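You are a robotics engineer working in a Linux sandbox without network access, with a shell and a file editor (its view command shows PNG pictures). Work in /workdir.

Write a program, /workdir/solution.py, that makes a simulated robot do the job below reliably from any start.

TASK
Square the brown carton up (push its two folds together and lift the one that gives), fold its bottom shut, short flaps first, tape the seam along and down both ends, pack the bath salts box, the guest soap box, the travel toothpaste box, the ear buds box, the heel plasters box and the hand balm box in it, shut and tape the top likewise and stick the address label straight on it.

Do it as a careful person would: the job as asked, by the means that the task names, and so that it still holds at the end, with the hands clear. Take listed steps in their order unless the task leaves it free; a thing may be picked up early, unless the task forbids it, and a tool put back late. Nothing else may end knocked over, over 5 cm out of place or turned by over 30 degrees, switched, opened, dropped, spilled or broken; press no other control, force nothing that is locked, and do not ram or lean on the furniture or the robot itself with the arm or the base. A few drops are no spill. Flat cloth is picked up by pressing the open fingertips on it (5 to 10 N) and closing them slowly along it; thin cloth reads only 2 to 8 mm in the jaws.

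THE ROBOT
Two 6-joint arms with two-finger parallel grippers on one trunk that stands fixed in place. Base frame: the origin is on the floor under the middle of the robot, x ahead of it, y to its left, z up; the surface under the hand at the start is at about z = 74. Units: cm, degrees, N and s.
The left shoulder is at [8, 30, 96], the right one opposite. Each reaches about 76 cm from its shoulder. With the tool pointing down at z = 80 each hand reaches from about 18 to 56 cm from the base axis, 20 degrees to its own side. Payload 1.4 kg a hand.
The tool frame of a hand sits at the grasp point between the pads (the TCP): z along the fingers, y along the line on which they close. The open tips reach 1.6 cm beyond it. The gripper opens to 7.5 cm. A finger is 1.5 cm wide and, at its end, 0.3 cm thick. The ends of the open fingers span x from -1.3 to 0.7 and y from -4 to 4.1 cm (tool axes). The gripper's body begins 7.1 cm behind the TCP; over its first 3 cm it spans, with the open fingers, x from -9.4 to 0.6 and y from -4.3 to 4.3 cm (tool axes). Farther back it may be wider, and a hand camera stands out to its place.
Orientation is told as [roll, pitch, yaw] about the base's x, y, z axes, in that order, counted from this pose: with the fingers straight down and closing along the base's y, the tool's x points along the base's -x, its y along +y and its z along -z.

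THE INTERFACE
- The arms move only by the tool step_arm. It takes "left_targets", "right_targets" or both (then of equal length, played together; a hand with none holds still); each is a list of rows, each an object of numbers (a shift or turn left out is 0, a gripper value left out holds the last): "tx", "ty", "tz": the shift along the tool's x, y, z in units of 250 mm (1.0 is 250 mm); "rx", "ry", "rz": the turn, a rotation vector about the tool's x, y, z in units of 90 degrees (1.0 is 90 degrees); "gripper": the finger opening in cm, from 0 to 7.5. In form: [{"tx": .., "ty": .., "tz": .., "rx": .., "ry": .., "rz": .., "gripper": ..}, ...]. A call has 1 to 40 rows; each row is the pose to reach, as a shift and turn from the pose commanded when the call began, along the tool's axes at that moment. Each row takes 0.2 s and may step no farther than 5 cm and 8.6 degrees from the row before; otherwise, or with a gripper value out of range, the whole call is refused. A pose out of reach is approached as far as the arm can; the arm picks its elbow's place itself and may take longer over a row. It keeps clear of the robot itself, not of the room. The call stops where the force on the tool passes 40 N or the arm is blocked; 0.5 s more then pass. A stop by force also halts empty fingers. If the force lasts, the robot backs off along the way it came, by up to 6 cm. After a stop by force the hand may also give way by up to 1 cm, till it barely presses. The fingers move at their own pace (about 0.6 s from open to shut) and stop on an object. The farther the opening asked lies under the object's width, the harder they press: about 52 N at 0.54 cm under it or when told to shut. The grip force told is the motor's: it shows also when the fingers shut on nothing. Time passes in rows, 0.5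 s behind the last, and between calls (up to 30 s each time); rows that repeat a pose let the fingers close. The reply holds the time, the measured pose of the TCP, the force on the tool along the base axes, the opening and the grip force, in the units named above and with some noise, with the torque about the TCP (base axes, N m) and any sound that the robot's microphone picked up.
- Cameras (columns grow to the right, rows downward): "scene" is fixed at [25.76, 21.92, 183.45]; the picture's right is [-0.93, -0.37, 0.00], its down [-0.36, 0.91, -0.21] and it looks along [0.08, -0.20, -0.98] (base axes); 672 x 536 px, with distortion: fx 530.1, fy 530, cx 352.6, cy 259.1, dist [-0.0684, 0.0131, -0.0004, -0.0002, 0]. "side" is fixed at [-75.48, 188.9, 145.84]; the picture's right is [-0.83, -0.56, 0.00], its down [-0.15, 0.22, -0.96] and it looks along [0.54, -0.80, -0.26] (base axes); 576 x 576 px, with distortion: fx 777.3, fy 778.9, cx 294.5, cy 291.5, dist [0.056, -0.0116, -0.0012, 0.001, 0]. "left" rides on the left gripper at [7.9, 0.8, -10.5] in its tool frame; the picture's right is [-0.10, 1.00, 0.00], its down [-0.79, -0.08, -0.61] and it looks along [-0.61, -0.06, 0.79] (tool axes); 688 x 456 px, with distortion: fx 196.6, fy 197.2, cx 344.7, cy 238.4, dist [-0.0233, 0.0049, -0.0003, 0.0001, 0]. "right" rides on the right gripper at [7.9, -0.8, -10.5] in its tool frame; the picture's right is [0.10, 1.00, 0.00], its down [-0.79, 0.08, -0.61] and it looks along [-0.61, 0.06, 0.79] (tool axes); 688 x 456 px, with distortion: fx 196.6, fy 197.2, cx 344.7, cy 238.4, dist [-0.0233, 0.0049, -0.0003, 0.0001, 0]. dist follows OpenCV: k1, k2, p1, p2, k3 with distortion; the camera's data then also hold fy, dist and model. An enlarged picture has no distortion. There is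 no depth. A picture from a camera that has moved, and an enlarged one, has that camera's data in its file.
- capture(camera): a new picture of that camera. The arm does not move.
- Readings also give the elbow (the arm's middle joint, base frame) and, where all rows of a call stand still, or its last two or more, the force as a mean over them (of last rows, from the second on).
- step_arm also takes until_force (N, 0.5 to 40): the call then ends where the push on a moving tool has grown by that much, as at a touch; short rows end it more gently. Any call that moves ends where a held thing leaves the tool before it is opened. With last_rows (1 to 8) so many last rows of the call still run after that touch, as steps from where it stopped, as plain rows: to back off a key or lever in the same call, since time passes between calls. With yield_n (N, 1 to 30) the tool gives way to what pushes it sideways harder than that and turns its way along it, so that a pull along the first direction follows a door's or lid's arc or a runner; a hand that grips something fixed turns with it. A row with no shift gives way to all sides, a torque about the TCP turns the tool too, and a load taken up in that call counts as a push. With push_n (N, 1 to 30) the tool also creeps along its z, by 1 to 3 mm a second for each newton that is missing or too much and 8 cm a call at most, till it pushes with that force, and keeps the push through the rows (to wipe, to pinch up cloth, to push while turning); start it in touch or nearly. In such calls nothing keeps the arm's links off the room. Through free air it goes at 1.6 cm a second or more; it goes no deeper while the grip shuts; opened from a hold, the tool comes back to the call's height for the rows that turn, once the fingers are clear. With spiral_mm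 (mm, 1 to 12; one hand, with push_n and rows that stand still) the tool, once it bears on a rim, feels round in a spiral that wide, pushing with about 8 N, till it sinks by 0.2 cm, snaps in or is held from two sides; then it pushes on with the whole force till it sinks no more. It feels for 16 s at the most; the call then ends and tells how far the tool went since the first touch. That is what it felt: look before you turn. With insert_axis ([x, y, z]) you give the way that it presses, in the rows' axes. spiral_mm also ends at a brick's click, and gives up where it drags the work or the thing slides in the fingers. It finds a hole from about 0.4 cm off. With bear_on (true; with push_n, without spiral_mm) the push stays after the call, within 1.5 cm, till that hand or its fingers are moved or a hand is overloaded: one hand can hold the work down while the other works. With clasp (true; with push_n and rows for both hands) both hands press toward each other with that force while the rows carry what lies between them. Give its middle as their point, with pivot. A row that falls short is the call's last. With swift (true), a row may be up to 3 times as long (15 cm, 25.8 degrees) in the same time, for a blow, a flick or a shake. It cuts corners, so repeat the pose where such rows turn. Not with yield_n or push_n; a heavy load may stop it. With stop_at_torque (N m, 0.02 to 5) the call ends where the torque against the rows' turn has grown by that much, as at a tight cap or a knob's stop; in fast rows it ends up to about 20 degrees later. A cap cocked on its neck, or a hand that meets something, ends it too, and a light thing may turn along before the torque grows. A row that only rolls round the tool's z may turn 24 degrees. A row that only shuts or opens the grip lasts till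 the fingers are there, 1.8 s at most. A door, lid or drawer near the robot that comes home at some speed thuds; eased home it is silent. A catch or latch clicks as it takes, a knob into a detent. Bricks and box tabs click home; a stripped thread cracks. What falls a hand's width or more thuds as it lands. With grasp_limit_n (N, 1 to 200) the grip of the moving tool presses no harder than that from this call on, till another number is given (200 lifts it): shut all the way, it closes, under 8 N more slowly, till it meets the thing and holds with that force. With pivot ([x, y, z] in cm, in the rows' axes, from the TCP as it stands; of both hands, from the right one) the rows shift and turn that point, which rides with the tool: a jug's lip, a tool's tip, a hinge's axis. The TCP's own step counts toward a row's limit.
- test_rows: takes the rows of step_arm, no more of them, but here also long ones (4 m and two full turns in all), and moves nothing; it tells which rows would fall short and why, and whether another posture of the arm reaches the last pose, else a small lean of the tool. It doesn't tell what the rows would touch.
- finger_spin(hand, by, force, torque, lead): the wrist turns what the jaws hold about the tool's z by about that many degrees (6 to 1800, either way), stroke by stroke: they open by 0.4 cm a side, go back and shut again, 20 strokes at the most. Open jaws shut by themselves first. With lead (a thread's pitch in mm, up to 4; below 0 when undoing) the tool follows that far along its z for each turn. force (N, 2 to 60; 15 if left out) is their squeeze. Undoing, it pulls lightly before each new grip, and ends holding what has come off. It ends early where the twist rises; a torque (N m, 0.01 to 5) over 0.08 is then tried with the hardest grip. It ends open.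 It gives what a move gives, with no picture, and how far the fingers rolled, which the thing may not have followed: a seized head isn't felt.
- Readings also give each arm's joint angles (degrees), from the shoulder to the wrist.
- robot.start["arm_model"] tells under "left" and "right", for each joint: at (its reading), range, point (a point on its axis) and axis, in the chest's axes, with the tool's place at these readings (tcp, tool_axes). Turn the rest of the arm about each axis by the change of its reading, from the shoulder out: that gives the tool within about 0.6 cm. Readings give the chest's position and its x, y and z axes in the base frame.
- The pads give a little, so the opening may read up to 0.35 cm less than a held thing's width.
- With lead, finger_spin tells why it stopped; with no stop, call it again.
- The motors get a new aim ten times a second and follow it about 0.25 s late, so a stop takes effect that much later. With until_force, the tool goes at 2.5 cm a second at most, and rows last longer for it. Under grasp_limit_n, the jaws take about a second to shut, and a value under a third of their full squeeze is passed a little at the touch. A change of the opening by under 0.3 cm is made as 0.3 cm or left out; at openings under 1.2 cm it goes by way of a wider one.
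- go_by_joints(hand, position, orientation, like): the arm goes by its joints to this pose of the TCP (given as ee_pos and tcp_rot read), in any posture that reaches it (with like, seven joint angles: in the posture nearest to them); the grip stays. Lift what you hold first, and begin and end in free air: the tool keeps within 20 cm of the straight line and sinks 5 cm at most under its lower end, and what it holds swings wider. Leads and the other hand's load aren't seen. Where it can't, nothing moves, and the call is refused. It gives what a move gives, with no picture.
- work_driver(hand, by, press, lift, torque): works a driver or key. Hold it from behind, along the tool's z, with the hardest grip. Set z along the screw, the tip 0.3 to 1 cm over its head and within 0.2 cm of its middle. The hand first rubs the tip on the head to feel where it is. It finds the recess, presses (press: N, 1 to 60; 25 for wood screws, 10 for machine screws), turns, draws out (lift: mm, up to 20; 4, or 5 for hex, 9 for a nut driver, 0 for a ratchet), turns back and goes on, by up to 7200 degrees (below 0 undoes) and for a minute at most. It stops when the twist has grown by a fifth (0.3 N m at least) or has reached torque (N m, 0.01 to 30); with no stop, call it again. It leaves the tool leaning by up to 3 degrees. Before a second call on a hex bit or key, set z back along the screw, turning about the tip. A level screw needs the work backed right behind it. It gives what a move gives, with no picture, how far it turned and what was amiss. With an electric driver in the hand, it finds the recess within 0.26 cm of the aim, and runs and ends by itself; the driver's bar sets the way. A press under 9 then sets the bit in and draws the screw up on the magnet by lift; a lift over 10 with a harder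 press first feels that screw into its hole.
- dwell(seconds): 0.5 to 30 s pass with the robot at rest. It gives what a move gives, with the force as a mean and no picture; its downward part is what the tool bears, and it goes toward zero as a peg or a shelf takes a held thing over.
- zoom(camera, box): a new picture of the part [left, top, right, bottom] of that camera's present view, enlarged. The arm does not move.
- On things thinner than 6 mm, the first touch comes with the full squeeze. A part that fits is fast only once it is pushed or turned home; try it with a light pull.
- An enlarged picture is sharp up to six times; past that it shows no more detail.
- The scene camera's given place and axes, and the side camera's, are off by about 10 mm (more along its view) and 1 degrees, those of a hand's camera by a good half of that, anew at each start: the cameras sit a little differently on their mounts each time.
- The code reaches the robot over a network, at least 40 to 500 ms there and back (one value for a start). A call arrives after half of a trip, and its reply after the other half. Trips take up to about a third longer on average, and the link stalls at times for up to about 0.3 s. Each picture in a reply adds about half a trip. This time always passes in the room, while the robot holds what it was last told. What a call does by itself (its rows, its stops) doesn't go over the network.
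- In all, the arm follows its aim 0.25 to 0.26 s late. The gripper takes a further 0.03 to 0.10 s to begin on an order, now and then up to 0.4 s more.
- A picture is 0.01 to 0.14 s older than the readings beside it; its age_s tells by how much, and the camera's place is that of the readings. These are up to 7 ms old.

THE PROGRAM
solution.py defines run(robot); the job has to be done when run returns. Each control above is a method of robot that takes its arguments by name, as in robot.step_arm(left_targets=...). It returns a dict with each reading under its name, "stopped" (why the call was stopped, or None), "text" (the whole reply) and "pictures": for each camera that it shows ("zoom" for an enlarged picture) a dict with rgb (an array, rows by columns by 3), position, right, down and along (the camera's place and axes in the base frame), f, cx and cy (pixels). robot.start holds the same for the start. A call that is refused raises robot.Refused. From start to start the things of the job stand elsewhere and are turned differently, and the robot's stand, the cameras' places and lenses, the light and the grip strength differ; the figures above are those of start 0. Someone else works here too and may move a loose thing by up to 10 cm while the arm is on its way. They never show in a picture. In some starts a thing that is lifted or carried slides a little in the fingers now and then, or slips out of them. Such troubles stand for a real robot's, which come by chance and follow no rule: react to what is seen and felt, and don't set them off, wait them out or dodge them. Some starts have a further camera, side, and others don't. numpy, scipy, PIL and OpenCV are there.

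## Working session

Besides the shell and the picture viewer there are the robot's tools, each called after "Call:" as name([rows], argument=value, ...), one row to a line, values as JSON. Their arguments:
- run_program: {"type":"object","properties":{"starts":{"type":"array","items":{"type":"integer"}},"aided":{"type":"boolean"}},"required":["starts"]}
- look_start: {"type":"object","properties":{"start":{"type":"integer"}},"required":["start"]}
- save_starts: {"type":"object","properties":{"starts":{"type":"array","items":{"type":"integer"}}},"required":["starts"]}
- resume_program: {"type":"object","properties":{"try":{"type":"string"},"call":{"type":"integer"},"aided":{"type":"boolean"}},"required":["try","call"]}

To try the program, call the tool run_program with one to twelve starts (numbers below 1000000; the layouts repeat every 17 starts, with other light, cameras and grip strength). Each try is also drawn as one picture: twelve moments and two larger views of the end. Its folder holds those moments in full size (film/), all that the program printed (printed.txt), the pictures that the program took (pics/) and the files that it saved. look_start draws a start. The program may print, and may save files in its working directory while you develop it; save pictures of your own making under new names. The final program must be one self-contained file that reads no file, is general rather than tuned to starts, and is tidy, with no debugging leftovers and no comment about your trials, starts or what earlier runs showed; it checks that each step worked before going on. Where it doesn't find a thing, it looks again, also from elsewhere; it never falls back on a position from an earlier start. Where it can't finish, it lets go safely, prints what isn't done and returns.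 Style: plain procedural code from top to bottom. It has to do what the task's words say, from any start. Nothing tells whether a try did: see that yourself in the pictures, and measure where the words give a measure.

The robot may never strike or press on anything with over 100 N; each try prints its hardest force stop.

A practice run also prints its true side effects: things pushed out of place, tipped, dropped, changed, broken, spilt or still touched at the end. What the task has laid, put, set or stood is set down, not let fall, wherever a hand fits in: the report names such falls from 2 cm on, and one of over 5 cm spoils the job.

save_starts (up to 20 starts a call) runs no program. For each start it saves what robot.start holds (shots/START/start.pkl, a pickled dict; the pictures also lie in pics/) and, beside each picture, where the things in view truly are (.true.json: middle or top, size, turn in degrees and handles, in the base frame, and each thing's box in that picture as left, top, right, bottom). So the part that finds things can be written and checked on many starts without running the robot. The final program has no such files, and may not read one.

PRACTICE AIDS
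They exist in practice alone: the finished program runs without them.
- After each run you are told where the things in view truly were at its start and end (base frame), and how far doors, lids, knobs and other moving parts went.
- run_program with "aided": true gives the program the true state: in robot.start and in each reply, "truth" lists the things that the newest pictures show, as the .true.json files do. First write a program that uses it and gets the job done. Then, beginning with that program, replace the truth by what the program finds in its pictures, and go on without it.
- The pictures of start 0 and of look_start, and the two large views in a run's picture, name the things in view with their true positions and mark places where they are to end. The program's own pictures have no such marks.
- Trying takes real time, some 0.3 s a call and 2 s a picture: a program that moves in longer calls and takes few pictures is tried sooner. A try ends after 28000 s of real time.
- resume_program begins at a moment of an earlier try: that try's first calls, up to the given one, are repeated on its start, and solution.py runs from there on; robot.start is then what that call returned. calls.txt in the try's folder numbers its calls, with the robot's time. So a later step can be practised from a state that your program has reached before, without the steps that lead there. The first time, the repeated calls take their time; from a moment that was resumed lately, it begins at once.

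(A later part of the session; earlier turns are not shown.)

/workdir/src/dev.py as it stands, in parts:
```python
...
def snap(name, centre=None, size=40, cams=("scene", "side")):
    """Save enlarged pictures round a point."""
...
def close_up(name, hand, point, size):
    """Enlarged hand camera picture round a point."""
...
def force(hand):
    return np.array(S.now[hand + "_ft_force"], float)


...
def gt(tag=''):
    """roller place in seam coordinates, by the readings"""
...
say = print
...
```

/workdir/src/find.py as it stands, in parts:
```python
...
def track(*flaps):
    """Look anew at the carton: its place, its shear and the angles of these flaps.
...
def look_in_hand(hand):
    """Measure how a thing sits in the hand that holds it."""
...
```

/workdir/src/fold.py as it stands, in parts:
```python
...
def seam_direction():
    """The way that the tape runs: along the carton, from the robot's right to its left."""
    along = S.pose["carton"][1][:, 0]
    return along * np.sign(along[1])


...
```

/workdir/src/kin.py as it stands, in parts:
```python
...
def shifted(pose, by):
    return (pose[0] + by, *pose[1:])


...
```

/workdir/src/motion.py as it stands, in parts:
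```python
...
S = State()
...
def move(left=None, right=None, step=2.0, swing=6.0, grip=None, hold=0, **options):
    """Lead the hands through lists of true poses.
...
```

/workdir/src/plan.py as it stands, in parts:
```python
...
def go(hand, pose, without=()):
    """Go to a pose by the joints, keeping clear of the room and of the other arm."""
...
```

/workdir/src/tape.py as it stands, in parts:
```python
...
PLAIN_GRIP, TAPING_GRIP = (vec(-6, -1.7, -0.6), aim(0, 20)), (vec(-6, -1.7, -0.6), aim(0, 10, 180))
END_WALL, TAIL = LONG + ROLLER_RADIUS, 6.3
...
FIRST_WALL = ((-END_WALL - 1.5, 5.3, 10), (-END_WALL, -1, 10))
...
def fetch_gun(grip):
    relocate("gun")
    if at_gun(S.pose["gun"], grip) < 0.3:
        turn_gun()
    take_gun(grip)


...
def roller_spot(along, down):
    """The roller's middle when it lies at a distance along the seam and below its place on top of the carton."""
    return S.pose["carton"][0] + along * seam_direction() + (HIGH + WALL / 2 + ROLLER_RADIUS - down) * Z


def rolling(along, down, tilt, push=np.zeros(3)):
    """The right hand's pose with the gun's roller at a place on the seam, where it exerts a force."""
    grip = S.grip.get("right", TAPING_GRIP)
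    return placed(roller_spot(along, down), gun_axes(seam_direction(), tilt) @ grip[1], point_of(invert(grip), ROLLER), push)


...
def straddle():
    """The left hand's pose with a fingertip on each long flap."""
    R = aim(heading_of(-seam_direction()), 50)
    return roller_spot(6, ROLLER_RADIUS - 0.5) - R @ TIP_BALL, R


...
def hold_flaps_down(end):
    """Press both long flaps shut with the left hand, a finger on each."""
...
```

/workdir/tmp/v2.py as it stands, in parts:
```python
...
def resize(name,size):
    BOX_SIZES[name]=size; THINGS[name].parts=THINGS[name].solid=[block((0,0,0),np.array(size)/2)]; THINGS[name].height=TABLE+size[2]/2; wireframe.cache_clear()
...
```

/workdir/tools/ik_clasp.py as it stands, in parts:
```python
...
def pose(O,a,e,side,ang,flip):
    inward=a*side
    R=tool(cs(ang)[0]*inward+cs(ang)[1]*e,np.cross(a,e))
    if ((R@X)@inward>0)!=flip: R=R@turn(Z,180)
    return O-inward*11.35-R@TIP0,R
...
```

View /workdir/tmp/a.png

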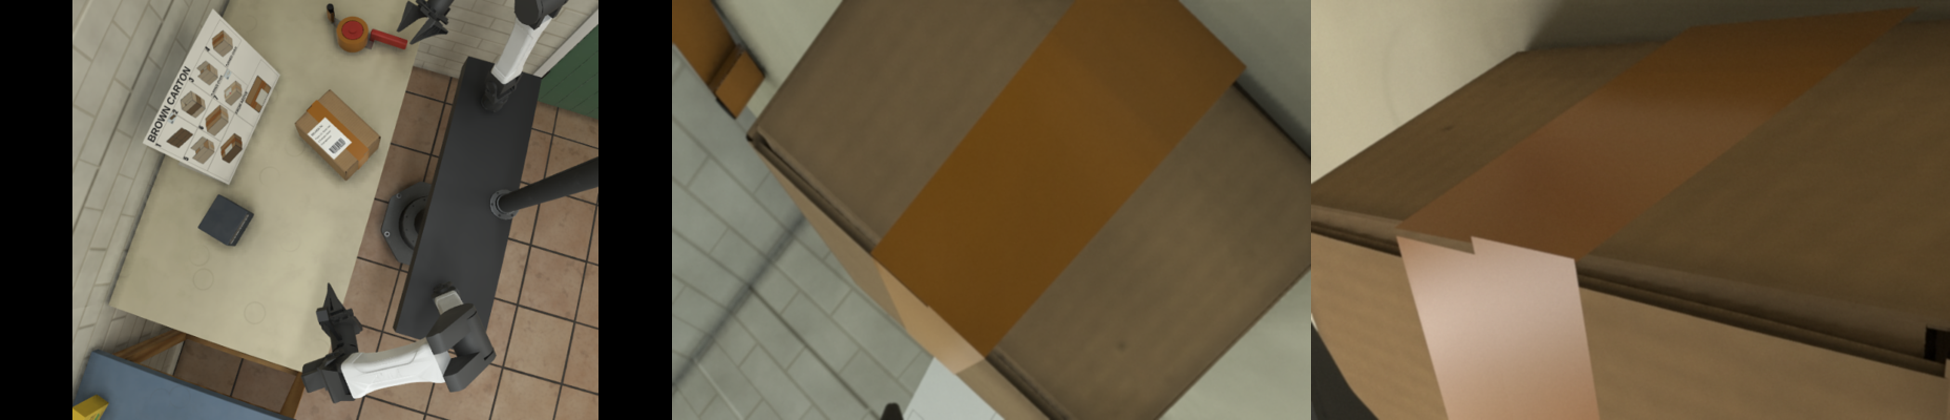

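```bash
cd /workdir; sed -n '/in hand fit/,/cut roller/p' runs/105_start14/log.txt | cut -c1-120; echo; grep -h "press roller\|landed roller" runs/104_start1/log.txt runs/104_start14/log.txt | cut -c1-60; for d in runs/0[6-9]*_start* runs/10*_start*; do f=$d/log.txt; [ -f $f ] || f=$d/printed.txt; [ -f $f ] && grep -q "snap, rip\|rip, snap" $f && echo -n "$d "; done; echo; sed -n '1136,1142p' runs/105_start14/calls.txt
```

```text
1130 in hand fit 67.6
1130 INHAND gun prior [-0.1 -0.3  0.4] seen [-0.1 -0.4  0.3] turned 2.4
1132 TRACK true [48.7 -8.1 79.2] hd -28 up [ 0. -0.  1.] th 88 bt=53 ft=32 lt=88 rt=88 | prior (0.1,-0.2,-0.0) hd 0.0 sh
  [call 1138 heard: rip]
1138 press roller [-11.7   0.2  -6.3] b=8 C [52.2, -1.2, 79.2] -28.0
  [call 1139 heard: snap, rip]
  [call 1141 heard: rip]
1141 landed roller [-10.   -0.4   0.2] b=10 C [52.2, -1.2, 79.2] -28.0
  [call 1142 heard: rip]
1142 on top roller [-7.8  0.   0. ] b=11 C [52.2, -1.2, 79.2] -28.0
  [call 1143 heard: rip, rip]
1143 half roller [-0.   0.   0.1] b=11 C [52.2, -1.2, 79.2] -28.0
  [call 1148 heard: rip, rip, rip, rip]
1148 hold 3.7
1152 wall roller [12.6 -0.1 -2.4] b=58 C [52.2, -1.2, 79.2] -28.0
  [call 1153 heard: rip, rip]
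1153 down roller [12.3  0.  -6.1] b=56 C [52.2, -1.2, 79.2] -28.0
  [call 1154 heard: snap]
1154 cut roller [12.7 -0.3 -6.1] b=27 C [52.2, -1.2, 79.2] -28.0

376 press roller [-11.7   0.2  -6.4] b=8 C [45.7, -14.3, 86.
379 landed roller [-10.   -0.2   0.4] b=11 C [45.7, -14.3, 8
447 press roller [-11.8   0.2  -6.3] b=8 C [45.8, -14.6, 86.
450 landed roller [-10.1  -0.3   0.4] b=11 C [45.8, -14.6, 8
518 press roller [-11.9   0.3  -6.4] b=8 C [46.1, -14.8, 86.
521 landed roller [-10.   -0.2   0.4] b=10 C [46.1, -14.8, 8
589 press roller [-11.7   0.3  -6.2] b=8 C [46.3, -15.0, 86.
592 landed roller [-10.   -0.3   0.4] b=11 C [46.3, -15.0, 8
608 press roller [-11.5   0.1  -6.1] b=8 C [46.2, -14.2, 86.
611 landed roller [-10.   -0.2   0.4] b=10 C [46.2, -14.2, 8
679 press roller [-11.7   0.3  -6.4] b=8 C [46.5, -14.8, 86.
682 landed roller [-10.1  -0.3   0.4] b=10 C [46.5, -14.8, 8
1138 press roller [-11.7   0.1  -6.2] b=8 C [52.2, -1.2, 79.
1141 landed roller [-10.1  -0.5   0.3] b=10 C [52.2, -1.2, 7
1207 press roller [-11.6   0.2  -6.3] b=8 C [52.2, -1.2, 79.
1210 landed roller [-10.   -0.4   0.3] b=10 C [52.2, -1.2, 7
1276 press roller [-11.7   0.2  -6.2] b=8 C [52.2, -1.2, 79.
1279 landed roller [-10.2  -0.5   0.3] b=11 C [52.2, -1.2, 7
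1345 press roller [-11.8   0.3  -6.3] b=8 C [52.2, -1.2, 79.
1348 landed roller [-10.1  -0.4   0.3] b=10 C [52.2, -1.2, 7
runs/072_start5 runs/093_start5 runs/095_start5 runs/099_start0 runs/099_start3 runs/104_start14 runs/105_start14 
1136 2507.7 s step_arm
1137 2510.2 s step_arm
1138 2514.0 s step_arm
1139 2515.8 s step_arm
1140 2519.7 s step_arm
1141 2521.9 s step_arm
1142 2524.5 s step_arm
```

```bash
cd /workdir; cat exp/all.py; cat > exp/t1.py <<'E'
def experiment():
    fetch_gun(TAPING_GRIP)
    go("right", rolling(-3, -10, 20))
    look_in_hand("right")
    track()
    hold_flaps_down("top")
    ahead, down, low = 6 * seam_direction(), -6 * Z, FIRST_WALL[0][1]
    def pic(tag):
        say(gt(tag), S.now.get('heard'), force('right')); close_up(tag, 'right', roller_spot(-END_WALL, 4), 16)
    go("right", rolling(*FIRST_WALL[0])); pic('a')
    move(right=[rolling(-END_WALL, low, 10)], step=0.6, hold=1); pic('b')
    move(right=[rolling(-END_WALL, low, 10, ahead)], step=0.6, hold=3); pic('c')
    for k, d in enumerate((4.3, 3.3, 2.2)):
        move(right=[rolling(-END_WALL, d, 10, ahead)], step=0.6); pic(f'd{k}')
    move(right=[rolling(-END_WALL, 2.2, 10), rolling(-END_WALL - 0.5, -1, 10)], step=0.6); pic('e')
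    move(right=[rolling(-END_WALL - 2, -3, 10)], step=0.6); pic('f')
E
cat build.py | head -40
```

```text
def main():
    run_steps()
#!/usr/bin/env python3
"""build.py exp.py [checkpoint.pkl] -> solution.py (dev build)"""
import sys, os, pickle, base64
parts = [p.strip() for p in open('src/ORDER').read().split()]
src = ''.join(open(f'src/{p}.py').read() for p in parts) + open('src/dev.py').read()
resume = 'None'
if len(sys.argv) > 2:
    raw = open(sys.argv[2], 'rb').read()
    n = pickle.loads(raw)[0]
    print('resume', os.path.dirname(sys.argv[2]), 'call', n)
    resume = f'__import__("base64").b64decode({base64.b64encode(raw)!r})'
src += '\n\n' + open(sys.argv[1]).read()
src += f'''

def run(robot):
    resume = {resume}
    dev_begin(robot, resume)
    if not resume:
        dev_cams(robot)
    try:
        main()
    except Exception:
        traceback.print_exc(file=__import__("sys").stdout)
    checkpoint("end")
'''
open('solution.py', 'w').write(src)
compile(src, 'solution.py', 'exec')
```

```bash
cd /workdir; sed -i 's/def experiment/def main/' exp/t1.py; python3 build.py exp/t1.py runs/104_start14/ck_18.pkl
```

```text
resume runs/104_start14 call 1117
```

Call:
resume_program(try="runs/104_start14", call=1117, aided=true)

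```text
start 14: the program ran to its end; ended at 2527 s after 43 calls; force stops 0; side effects: parcel back top is still touched; parcel front top is still touched; parcel gun is still touched; picture: runs/106_start14/film.png
truly, at the start (base frame, cm): brown carton middle [47.3, 5.4, 74.2], turned -97.0 degrees; bath salts box middle [37.7, 39.7, 76.0], turned -99.0 degrees; brown carton inside top [42.8, 5.9, 81.8], turned -97.0 degrees; guest soap box middle [46.0, 24.3, 75.5], turned -84.0 degrees; travel toothpaste box middle [71.0, 6.9, 75.4], turned -80.0 degrees; ear buds box middle [68.3, -11.0, 75.9], turned -83.0 degrees; heel plasters box middle [52.8, 37.1, 75.2], turned -124.0 degrees; hand balm box middle [39.4, -26.5, 76.0], turned -43.0 degrees; address label middle [71.3, 28.5, 81.5], turned -103.0 degrees; brown carton back bottom flap middle [36.6, -8.4, 75.1], turned to 0.0 degrees (shut 90.0, open 0.0); brown carton right bottom flap middle [36.6, -11.9, 74.4], turned to -0.0 degrees (shut 90.0, open 0.0); brown carton back wall middle [45.5, -9.5, 75.1], turned to 178.0 degrees (shut 90.0, open 0.0); brown carton left bottom flap middle [39.3, 9.9, 74.8], turned to 0.0 degrees (shut 90.0, open 0.0); brown carton front bottom flap middle [38.4, 6.5, 74.2], turned to 0.0 degrees (shut 90.0, open 0.0); brown carton left wall middle [47.7, 8.9, 74.8], turned to 2.0 degrees (shut 90.0, open 0.0); brown carton back top flap middle [54.3, -10.5, 75.1], turned to 0.0 degrees (shut 90.0, open 0.0)
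truly, at the end (base frame, cm): brown carton middle [52.2, -1.2, 79.2], turned -28.0 degrees; address label middle [71.3, 28.5, 81.5], turned -103.0 degrees; brown carton left top flap middle [42.3, -4.5, 83.9], turned to 90.0 degrees (shut 90.0, open 0.0); brown carton front top flap middle [50.4, -4.6, 84.3], turned to 90.3 degrees (shut 90.0, open 0.0); brown carton back top flap middle [47.1, -11.6, 84.3], turned to 90.3 degrees (shut 90.0, open 0.0); brown carton left wall middle [38.9, -2.8, 79.2], turned to 88.2 degrees (shut 90.0, open 0.0); red tape gun middle [63.7, -15.9, 103.3], turned -34.0 degrees; brown carton left bottom flap middle [42.3, -4.5, 74.5], turned to 89.7 degrees (shut 90.0, open 0.0); brown carton back wall middle [45.3, -14.9, 79.2], turned to 91.8 degrees (shut 90.0, open 0.0); brown carton front bottom flap middle [50.4, -4.6, 74.2], turned to 90.0 degrees (shut 90.0, open 0.0); brown carton back bottom flap middle [47.1, -11.6, 74.2], turned to 90.0 degrees (shut 90.0, open 0.0); brown carton right top flap middle [55.2, -11.7, 83.9], turned to 90.0 degrees (shut 90.0, open 0.0); packing leaflet middle [86.7, -5.3, 87.3], turned -95.0 degrees
truly, parts that move: brown carton back bottom flap turns from 90 (shut) to 0 (open) degrees: 0 at the start, 0 to 90 on the way, 90 at the end; brown carton right bottom flap turns from 90 (shut) to 0 (open) degrees: -0 at the start, -0 to -0 on the way, -0 at the end; brown carton back wall turns from 90 (shut) to 0 (open) degrees: 178 at the start, 91.8 to 178 on the way, 91.8 at the end; brown carton left bottom flap turns from 90 (shut) to 0 (open) degrees: 0 at the start, 0 to 89.7 on the way, 89.7 at the end; brown carton front bottom flap turns from 90 (shut) to 0 (open) degrees: 0 at the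 start, 0 to 90 on the way, 90 at the end; brown carton left wall turns from 90 (shut) to 0 (open) degrees: 2 at the start, 2 to 88.2 on the way, 88.2 at the end; brown carton back top flap turns from 90 (shut) to 0 (open) degrees: 0 at the start, 0 to 90.3 on the way, 90.3 at the end; brown carton right top flap turns from 90 (shut) to 0 (open) degrees: 88.5 at the start, 88.5 to 90 on the way, 90 at the end
a roller [-13.9   0.   -5.1] b=9 C [52.2, -1.2, 79.2] -28.0 None [-0.2  0.4 -1.5]
b roller [-12.5   0.1  -5.9] b=9 C [52.2, -1.2, 79.2] -28.0 None [ 7.7 -0.5 -5. ]
c roller [-11.6   0.2  -6.2] b=8 C [52.2, -1.2, 79.2] -28.0 rip, snap, rip [ 6.1 -2.3 -3.8]
d0 roller [-11.6   0.2  -5.4] b=8 C [52.2, -1.2, 79.2] -28.0 snap, rip [ 5.5 -2.8 -8.2]
d1 roller [-11.7   0.1  -4.3] b=8 C [52.2, -1.2, 79.2] -28.0 rip [ 7.4 -1.8 -7.7]
d2 roller [-11.6   0.1  -3.1] b=8 C [52.2, -1.2, 79.2] -28.0 None [ 3.6 -2.6 -8.2]
e roller [-13.    0.2   0.6] b=9 C [52.2, -1.2, 79.2] -28.0 None [-1.7  0.7 -7.6]
f roller [-14.3   0.2   3.1] b=10 C [52.2, -1.2, 79.2] -28.0 None [-8.6  0.9 -7.5]
```

```bash
cd /workdir; python3 - <<'E'
from PIL import Image
import glob
fs=[f'/workdir/runs/106_start14/s_{k}.png' for k in ('a','b','c','d0','e','f')]
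ims=[Image.open(f).convert('RGB').resize((600,450)) for f in fs]
o=Image.new('RGB',(1800,900))
for k,i in enumerate(ims): o.paste(i,(k%3*600,k//3*450))
o.save('/workdir/tmp/a.png')
E
```

```text
(no output)
```

View /workdir/tmp/a.png

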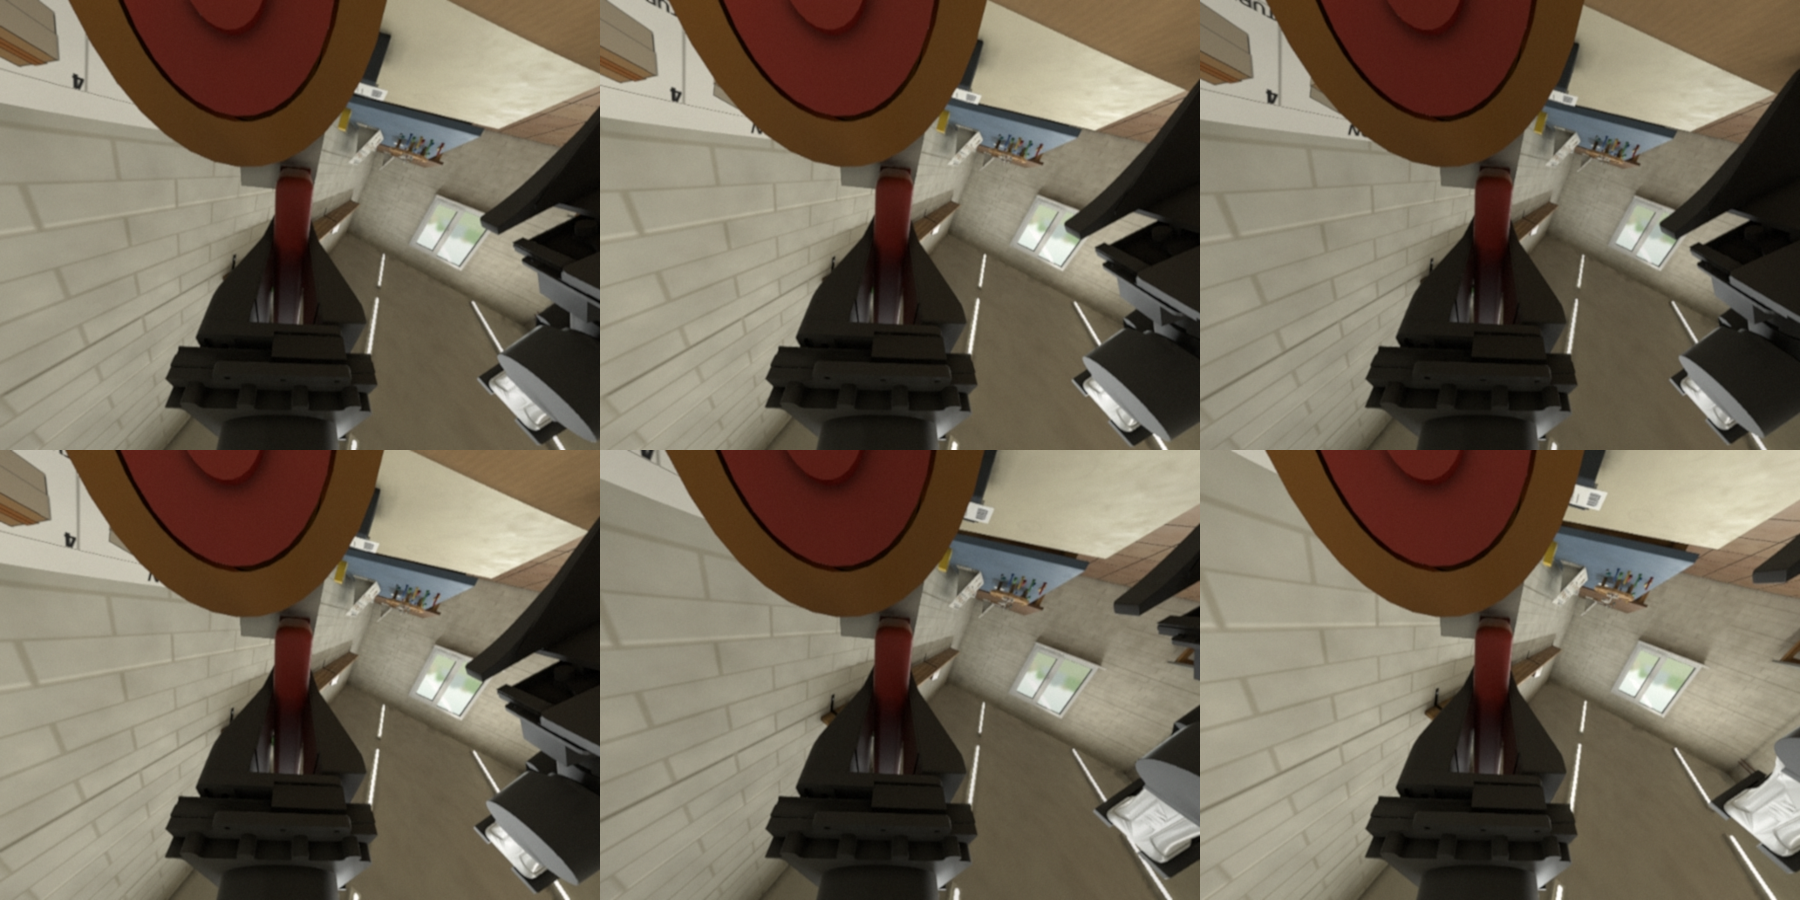

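```bash
cd /workdir; cat > exp/t1.py <<'E'
def main():
    fetch_gun(TAPING_GRIP)
    go("right", rolling(-3, -10, 20))
    track()
    hold_flaps_down("top")
    ahead, down, low = 6 * seam_direction(), -6 * Z, FIRST_WALL[0][1]
    def pic(tag):
        say(gt(tag)[:40], S.now.get('heard'))
    go("right", rolling(-END_WALL - 2.0, 7.0, 10)); pic('a')
    move(right=[rolling(-END_WALL - 1.0, 7.0, 10)], step=0.5); pic('a')
    move(right=[rolling(-END_WALL, 6.4, 10)], step=0.5); pic('b')
    move(right=[rolling(-END_WALL, 5.9, 10, ahead / 2)], step=0.5); pic('c')
    move(right=[rolling(-END_WALL, 5.3, 10, ahead)], step=0.5); pic('c')
    for k, d in enumerate((4.6, 3.9, 3.2, 2.2)):
        move(right=[rolling(-END_WALL, d, 10, ahead)], step=0.6); pic(f'd{k}')
    move(right=[rolling(-END_WALL, 2.2, 10), rolling(-END_WALL - 0.5, -1, 10)], step=0.6); pic('e')
E
python3 build.py exp/t1.py runs/104_start14/ck_18.pkl
```

```text
resume runs/104_start14 call 1117
```

Call:
resume_program(try="runs/104_start14", call=1117, aided=false)

```text
start 14: the program ran to its end; ended at 2524 s after 27 calls; force stops 0; side effects: parcel back top is still touched; parcel front top is still touched; parcel gun is still touched; picture: runs/107_start14/film.png
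truly, at the start (base frame, cm): brown carton middle [47.3, 5.4, 74.2], turned -97.0 degrees; bath salts box middle [37.7, 39.7, 76.0], turned -99.0 degrees; brown carton inside top [42.8, 5.9, 81.8], turned -97.0 degrees; guest soap box middle [46.0, 24.3, 75.5], turned -84.0 degrees; travel toothpaste box middle [71.0, 6.9, 75.4], turned -80.0 degrees; ear buds box middle [68.3, -11.0, 75.9], turned -83.0 degrees; heel plasters box middle [52.8, 37.1, 75.2], turned -124.0 degrees; hand balm box middle [39.4, -26.5, 76.0], turned -43.0 degrees; address label middle [71.3, 28.5, 81.5], turned -103.0 degrees; brown carton back bottom flap middle [36.6, -8.4, 75.1], turned to 0.0 degrees (shut 90.0, open 0.0); brown carton right bottom flap middle [36.6, -11.9, 74.4], turned to -0.0 degrees (shut 90.0, open 0.0); brown carton back wall middle [45.5, -9.5, 75.1], turned to 178.0 degrees (shut 90.0, open 0.0); brown carton left bottom flap middle [39.3, 9.9, 74.8], turned to 0.0 degrees (shut 90.0, open 0.0); brown carton front bottom flap middle [38.4, 6.5, 74.2], turned to 0.0 degrees (shut 90.0, open 0.0); brown carton left wall middle [47.7, 8.9, 74.8], turned to 2.0 degrees (shut 90.0, open 0.0); brown carton back top flap middle [54.3, -10.5, 75.1], turned to 0.0 degrees (shut 90.0, open 0.0)
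truly, at the end (base frame, cm): brown carton middle [52.2, -1.2, 79.2], turned -28.0 degrees; address label middle [71.3, 28.5, 81.5], turned -103.0 degrees; brown carton left top flap middle [42.3, -4.5, 83.9], turned to 90.0 degrees (shut 90.0, open 0.0); brown carton front top flap middle [50.4, -4.6, 84.3], turned to 90.3 degrees (shut 90.0, open 0.0); brown carton back top flap middle [47.1, -11.6, 84.3], turned to 90.3 degrees (shut 90.0, open 0.0); brown carton left wall middle [38.9, -2.8, 79.2], turned to 88.2 degrees (shut 90.0, open 0.0); red tape gun middle [62.4, -15.2, 100.5], turned -36.0 degrees; brown carton left bottom flap middle [42.3, -4.5, 74.5], turned to 89.7 degrees (shut 90.0, open 0.0); brown carton back wall middle [45.3, -14.9, 79.2], turned to 91.8 degrees (shut 90.0, open 0.0); brown carton front bottom flap middle [50.4, -4.6, 74.2], turned to 90.0 degrees (shut 90.0, open 0.0); brown carton right top flap middle [55.2, -11.7, 83.9], turned to 90.0 degrees (shut 90.0, open 0.0); brown carton back bottom flap middle [47.1, -11.6, 74.2], turned to 90.0 degrees (shut 90.0, open 0.0); packing leaflet middle [86.7, -5.3, 87.3], turned -95.0 degrees
truly, parts that move: brown carton back bottom flap turns from 90 (shut) to 0 (open) degrees: 0 at the start, 0 to 90 on the way, 90 at the end; brown carton right bottom flap turns from 90 (shut) to 0 (open) degrees: -0 at the start, -0 to -0 on the way, -0 at the end; brown carton back wall turns from 90 (shut) to 0 (open) degrees: 178 at the start, 91.8 to 178 on the way, 91.8 at the end; brown carton left bottom flap turns from 90 (shut) to 0 (open) degrees: 0 at the start, 0 to 89.7 on the way, 89.7 at the end; brown carton front bottom flap turns from 90 (shut) to 0 (open) degrees: 0 at the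 start, 0 to 90 on the way, 90 at the end; brown carton left wall turns from 90 (shut) to 0 (open) degrees: 2 at the start, 2 to 88.2 on the way, 88.2 at the end; brown carton back top flap turns from 90 (shut) to 0 (open) degrees: 0 at the start, 0 to 90.3 on the way, 90.3 at the end; brown carton right top flap turns from 90 (shut) to 0 (open) degrees: 88.5 at the start, 88.5 to 90 on the way, 90 at the end
a roller [-14.4   0.1  -7.2] b=10 C None None
a roller [-13.3   0.4  -8. ] b=9 C None  None
b roller [-12.7   0.2  -6.9] b=9 C None  None
c roller [-12.3   0.2  -6.7] b=9 C None  None
c roller [-11.9   0.2  -6.5] b=9 C None  rip
d0 roller [-11.9   0.2  -5.4] b=9 C None snap, rip
d1 roller [-11.9   0.1  -4.7] b=9 C None rip
d2 roller [-11.9   0.1  -4. ] b=9 C None None
d3 roller [-11.9   0.1  -3. ] b=9 C None None
e roller [-12.9   0.2   0.4] b=9 C None  None
```

```bash
cd /workdir; cat > exp/t1.py <<'E'
def main():
    fetch_gun(TAPING_GRIP)
    go("right", rolling(-3, -10, 20))
    track()
    hold_flaps_down("top")
    ahead, down, low = 6 * seam_direction(), -6 * Z, FIRST_WALL[0][1]
    side = 5.2 * np.cross(Z, seam_direction())
    def pic(tag):
        say(gt(tag)[:30], S.now.get('heard'))
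    def roll(*a):
        p = rolling(*a); return p[0] + side, p[1], p[2]
    go("right", roll(*FIRST_WALL[0]))
    move(right=[roll(-END_WALL, low, 10)], step=0.6, hold=1); pic('b')
    move(right=[roll(-END_WALL, low, 10, ahead)], step=0.6, hold=3); pic('c')
    for k, d in enumerate((4.3, 3.3, 2.2)):
        move(right=[roll(-END_WALL, d, 10, ahead)], step=0.6); pic(f'd{k}')
    move(right=[roll(-END_WALL, 2.2, 10), roll(-END_WALL - 0.5, -1, 10), roll(-END_WALL+5, -8, 10)], step=0.6); pic('e')
    move([straddle(), shifted(straddle(), 3 * Z + 2 * seam_direction())], step=1.0)
    snap('a', S.pose['carton'][0], 34, ('scene',))
E
python3 build.py exp/t1.py runs/104_start14/ck_18.pkl
```

```text
resume runs/104_start14 call 1117
```

Call:
resume_program(try="runs/104_start14", call=1117, aided=false)

```text
start 14: the program ran to its end; ended at 2529 s after 26 calls; force stops 0; side effects: parcel back top is still touched; parcel front top is still touched; parcel gun is still touched; picture: runs/108_start14/film.png
truly, at the start (base frame, cm): brown carton middle [47.3, 5.4, 74.2], turned -97.0 degrees; bath salts box middle [37.7, 39.7, 76.0], turned -99.0 degrees; brown carton inside top [42.8, 5.9, 81.8], turned -97.0 degrees; guest soap box middle [46.0, 24.3, 75.5], turned -84.0 degrees; travel toothpaste box middle [71.0, 6.9, 75.4], turned -80.0 degrees; ear buds box middle [68.3, -11.0, 75.9], turned -83.0 degrees; heel plasters box middle [52.8, 37.1, 75.2], turned -124.0 degrees; hand balm box middle [39.4, -26.5, 76.0], turned -43.0 degrees; address label middle [71.3, 28.5, 81.5], turned -103.0 degrees; brown carton back bottom flap middle [36.6, -8.4, 75.1], turned to 0.0 degrees (shut 90.0, open 0.0); brown carton right bottom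 flap middle [36.6, -11.9, 74.4], turned to -0.0 degrees (shut 90.0, open 0.0); brown carton back wall middle [45.5, -9.5, 75.1], turned to 178.0 degrees (shut 90.0, open 0.0); brown carton left bottom flap middle [39.3, 9.9, 74.8], turned to 0.0 degrees (shut 90.0, open 0.0); brown carton front bottom flap middle [38.4, 6.5, 74.2], turned to 0.0 degrees (shut 90.0, open 0.0); brown carton left wall middle [47.7, 8.9, 74.8], turned to 2.0 degrees (shut 90.0, open 0.0); brown carton back top flap middle [54.3, -10.5, 75.1], turned to 0.0 degrees (shut 90.0, open 0.0)
truly, at the end (base frame, cm): brown carton middle [52.2, -1.2, 79.2], turned -28.0 degrees; guest soap box middle [53.8, -12.6, 76.2], turned 147.0 degrees; ear buds box middle [49.7, -5.7, 80.4], turned -118.0 degrees; hand balm box middle [46.1, -12.2, 79.2], turned -28.0 degrees; address label middle [71.3, 28.5, 81.5], turned -103.0 degrees; brown carton left top flap middle [42.3, -4.5, 84.0], turned to 88.6 degrees (shut 90.0, open 0.0); red tape gun middle [55.5, -17.4, 107.8], turned -33.0 degrees; brown carton front top flap middle [50.7, -4.0, 86.4], turned to 56.2 degrees (shut 90.0, open 0.0); brown carton left wall middle [38.9, -2.8, 79.2], turned to 88.2 degrees (shut 90.0, open 0.0); brown carton back top flap middle [46.7, -12.2, 86.5], turned to 54.5 degrees (shut 90.0, open 0.0); brown carton left bottom flap middle [42.3, -4.5, 74.5], turned to 89.7 degrees (shut 90.0, open 0.0); brown carton back wall middle [45.3, -14.9, 79.2], turned to 91.8 degrees (shut 90.0, open 0.0); brown carton right top flap middle [55.2, -11.7, 84.0], turned to 88.5 degrees (shut 90.0, open 0.0); brown carton front bottom flap middle [50.4, -4.6, 74.2], turned to 90.0 degrees (shut 90.0, open 0.0); brown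 carton back bottom flap middle [47.1, -11.6, 74.2], turned to 90.0 degrees (shut 90.0, open 0.0); brown carton right bottom flap middle [55.1, -11.7, 74.5], turned to 89.7 degrees (shut 90.0, open 0.0)
truly, parts that move: brown carton back bottom flap turns from 90 (shut) to 0 (open) degrees: 0 at the start, 0 to 90 on the way, 90 at the end; brown carton right bottom flap turns from 90 (shut) to 0 (open) degrees: -0 at the start, -0 to 89.7 on the way, 89.7 at the end; brown carton back wall turns from 90 (shut) to 0 (open) degrees: 178 at the start, 91.8 to 178 on the way, 91.8 at the end; brown carton left bottom flap turns from 90 (shut) to 0 (open) degrees: 0 at the start, 0 to 89.7 on the way, 89.7 at the end; brown carton front bottom flap turns from 90 (shut) to 0 (open) degrees: 0 at the start, 0 to 90 on the way, 90 at the end; brown carton left wall turns from 90 (shut) to 0 (open) degrees: 2 at the start, 2 to 88.2 on the way, 88.2 at the end; brown carton back top flap turns from 90 (shut) to 0 (open) degrees: 0 at the start, 0 to 90.3 on the way, 54.5 at the end; brown carton right top flap turns from 90 (shut) to 0 (open) degrees: 88.5 at the start, 88.5 to 90 on the way, 88.5 at the end
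b roller [-12.8   5.2  -5.6] b None
c roller [-12.1   5.2  -6. ] b None
d0 roller [-12.1   5.2  -5.2]  None
d1 roller [-12.    5.2  -4. ]  None
d2 roller [-12.1   5.2  -2.8]  None
e roller [-7.5  5.3  7.5] b=9  None
```

```bash
cd /workdir; cat > exp/t1.py <<'E'
def main():
    fetch_gun(TAPING_GRIP)
    go("right", rolling(-3, -10, 20))
    track()
    hold_flaps_down("top")
    ahead, down, low = 6 * seam_direction(), -6 * Z, FIRST_WALL[0][1]
    def pic(tag):
        say(gt(tag)[:30], S.now.get('heard'))
    go("right", rolling(-END_WALL - 1.5, 6.4, 10))
    move(right=[rolling(-END_WALL - 0.6, 7.0, 10)], step=0.6); pic('a')
    move(right=[rolling(-END_WALL, 6.2, 10), rolling(-END_WALL, 4.4, 10, ahead), rolling(-END_WALL, 2.2, 10, ahead)], step=0.6); pic('b')
    move(right=[rolling(-END_WALL, 2.2, 10), rolling(-END_WALL - 0.5, -1, 10)], step=0.6); pic('e')
    move(right=[rolling(-9.7, -1, 10), rolling(-9.7, 0, 10)], step=0.6); pic('f')
E
python3 build.py exp/t1.py runs/104_start14/ck_18.pkl
```

```text
resume runs/104_start14 call 1117
```

Call:
resume_program(try="runs/104_start14", call=1117, aided=false)

```text
start 14: the program ran to its end; ended at 2521 s after 22 calls; force stops 0; side effects: parcel back top is still touched; parcel front top is still touched; parcel gun is still touched; picture: runs/109_start14/film.png
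truly, at the start (base frame, cm): brown carton middle [47.3, 5.4, 74.2], turned -97.0 degrees; bath salts box middle [37.7, 39.7, 76.0], turned -99.0 degrees; brown carton inside top [42.8, 5.9, 81.8], turned -97.0 degrees; guest soap box middle [46.0, 24.3, 75.5], turned -84.0 degrees; travel toothpaste box middle [71.0, 6.9, 75.4], turned -80.0 degrees; ear buds box middle [68.3, -11.0, 75.9], turned -83.0 degrees; heel plasters box middle [52.8, 37.1, 75.2], turned -124.0 degrees; hand balm box middle [39.4, -26.5, 76.0], turned -43.0 degrees; address label middle [71.3, 28.5, 81.5], turned -103.0 degrees; brown carton back bottom flap middle [36.6, -8.4, 75.1], turned to 0.0 degrees (shut 90.0, open 0.0); brown carton right bottom flap middle [36.6, -11.9, 74.4], turned to -0.0 degrees (shut 90.0, open 0.0); brown carton back wall middle [45.5, -9.5, 75.1], turned to 178.0 degrees (shut 90.0, open 0.0); brown carton left bottom flap middle [39.3, 9.9, 74.8], turned to 0.0 degrees (shut 90.0, open 0.0); brown carton front bottom flap middle [38.4, 6.5, 74.2], turned to 0.0 degrees (shut 90.0, open 0.0); brown carton left wall middle [47.7, 8.9, 74.8], turned to 2.0 degrees (shut 90.0, open 0.0); brown carton back top flap middle [54.3, -10.5, 75.1], turned to 0.0 degrees (shut 90.0, open 0.0)
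truly, at the end (base frame, cm): brown carton middle [52.2, -1.2, 79.2], turned -28.0 degrees; address label middle [71.3, 28.5, 81.5], turned -103.0 degrees; brown carton left top flap middle [42.3, -4.5, 83.9], turned to 90.0 degrees (shut 90.0, open 0.0); brown carton front top flap middle [50.4, -4.6, 84.3], turned to 90.3 degrees (shut 90.0, open 0.0); brown carton back top flap middle [47.1, -11.6, 84.3], turned to 90.3 degrees (shut 90.0, open 0.0); brown carton left wall middle [38.9, -2.8, 79.2], turned to 88.2 degrees (shut 90.0, open 0.0); red tape gun middle [60.0, -13.9, 100.5], turned -27.0 degrees; brown carton left bottom flap middle [42.3, -4.5, 74.5], turned to 89.7 degrees (shut 90.0, open 0.0); brown carton back wall middle [45.3, -14.9, 79.2], turned to 91.8 degrees (shut 90.0, open 0.0); brown carton front bottom flap middle [50.4, -4.6, 74.2], turned to 90.0 degrees (shut 90.0, open 0.0); brown carton right top flap middle [55.2, -11.7, 83.9], turned to 90.0 degrees (shut 90.0, open 0.0); brown carton back bottom flap middle [47.1, -11.6, 74.2], turned to 90.0 degrees (shut 90.0, open 0.0); packing leaflet middle [86.7, -5.3, 87.3], turned -95.0 degrees
truly, parts that move: brown carton back bottom flap turns from 90 (shut) to 0 (open) degrees: 0 at the start, 0 to 90 on the way, 90 at the end; brown carton right bottom flap turns from 90 (shut) to 0 (open) degrees: -0 at the start, -0 to -0 on the way, -0 at the end; brown carton back wall turns from 90 (shut) to 0 (open) degrees: 178 at the start, 91.8 to 178 on the way, 91.8 at the end; brown carton left bottom flap turns from 90 (shut) to 0 (open) degrees: 0 at the start, 0 to 89.7 on the way, 89.7 at the end; brown carton front bottom flap turns from 90 (shut) to 0 (open) degrees: 0 at the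 start, 0 to 90 on the way, 90 at the end; brown carton left wall turns from 90 (shut) to 0 (open) degrees: 2 at the start, 2 to 88.2 on the way, 88.2 at the end; brown carton back top flap turns from 90 (shut) to 0 (open) degrees: 0 at the start, 0 to 90.3 on the way, 90.3 at the end; brown carton right top flap turns from 90 (shut) to 0 (open) degrees: 88.5 at the start, 88.5 to 90 on the way, 90 at the end
a roller [-12.8   0.3  -7.8] b None
b roller [-11.9   0.1  -3. ] b rip
e roller [-13.    0.2   0.4] b None
f roller [-10.2  -0.6   0.2] b None
```

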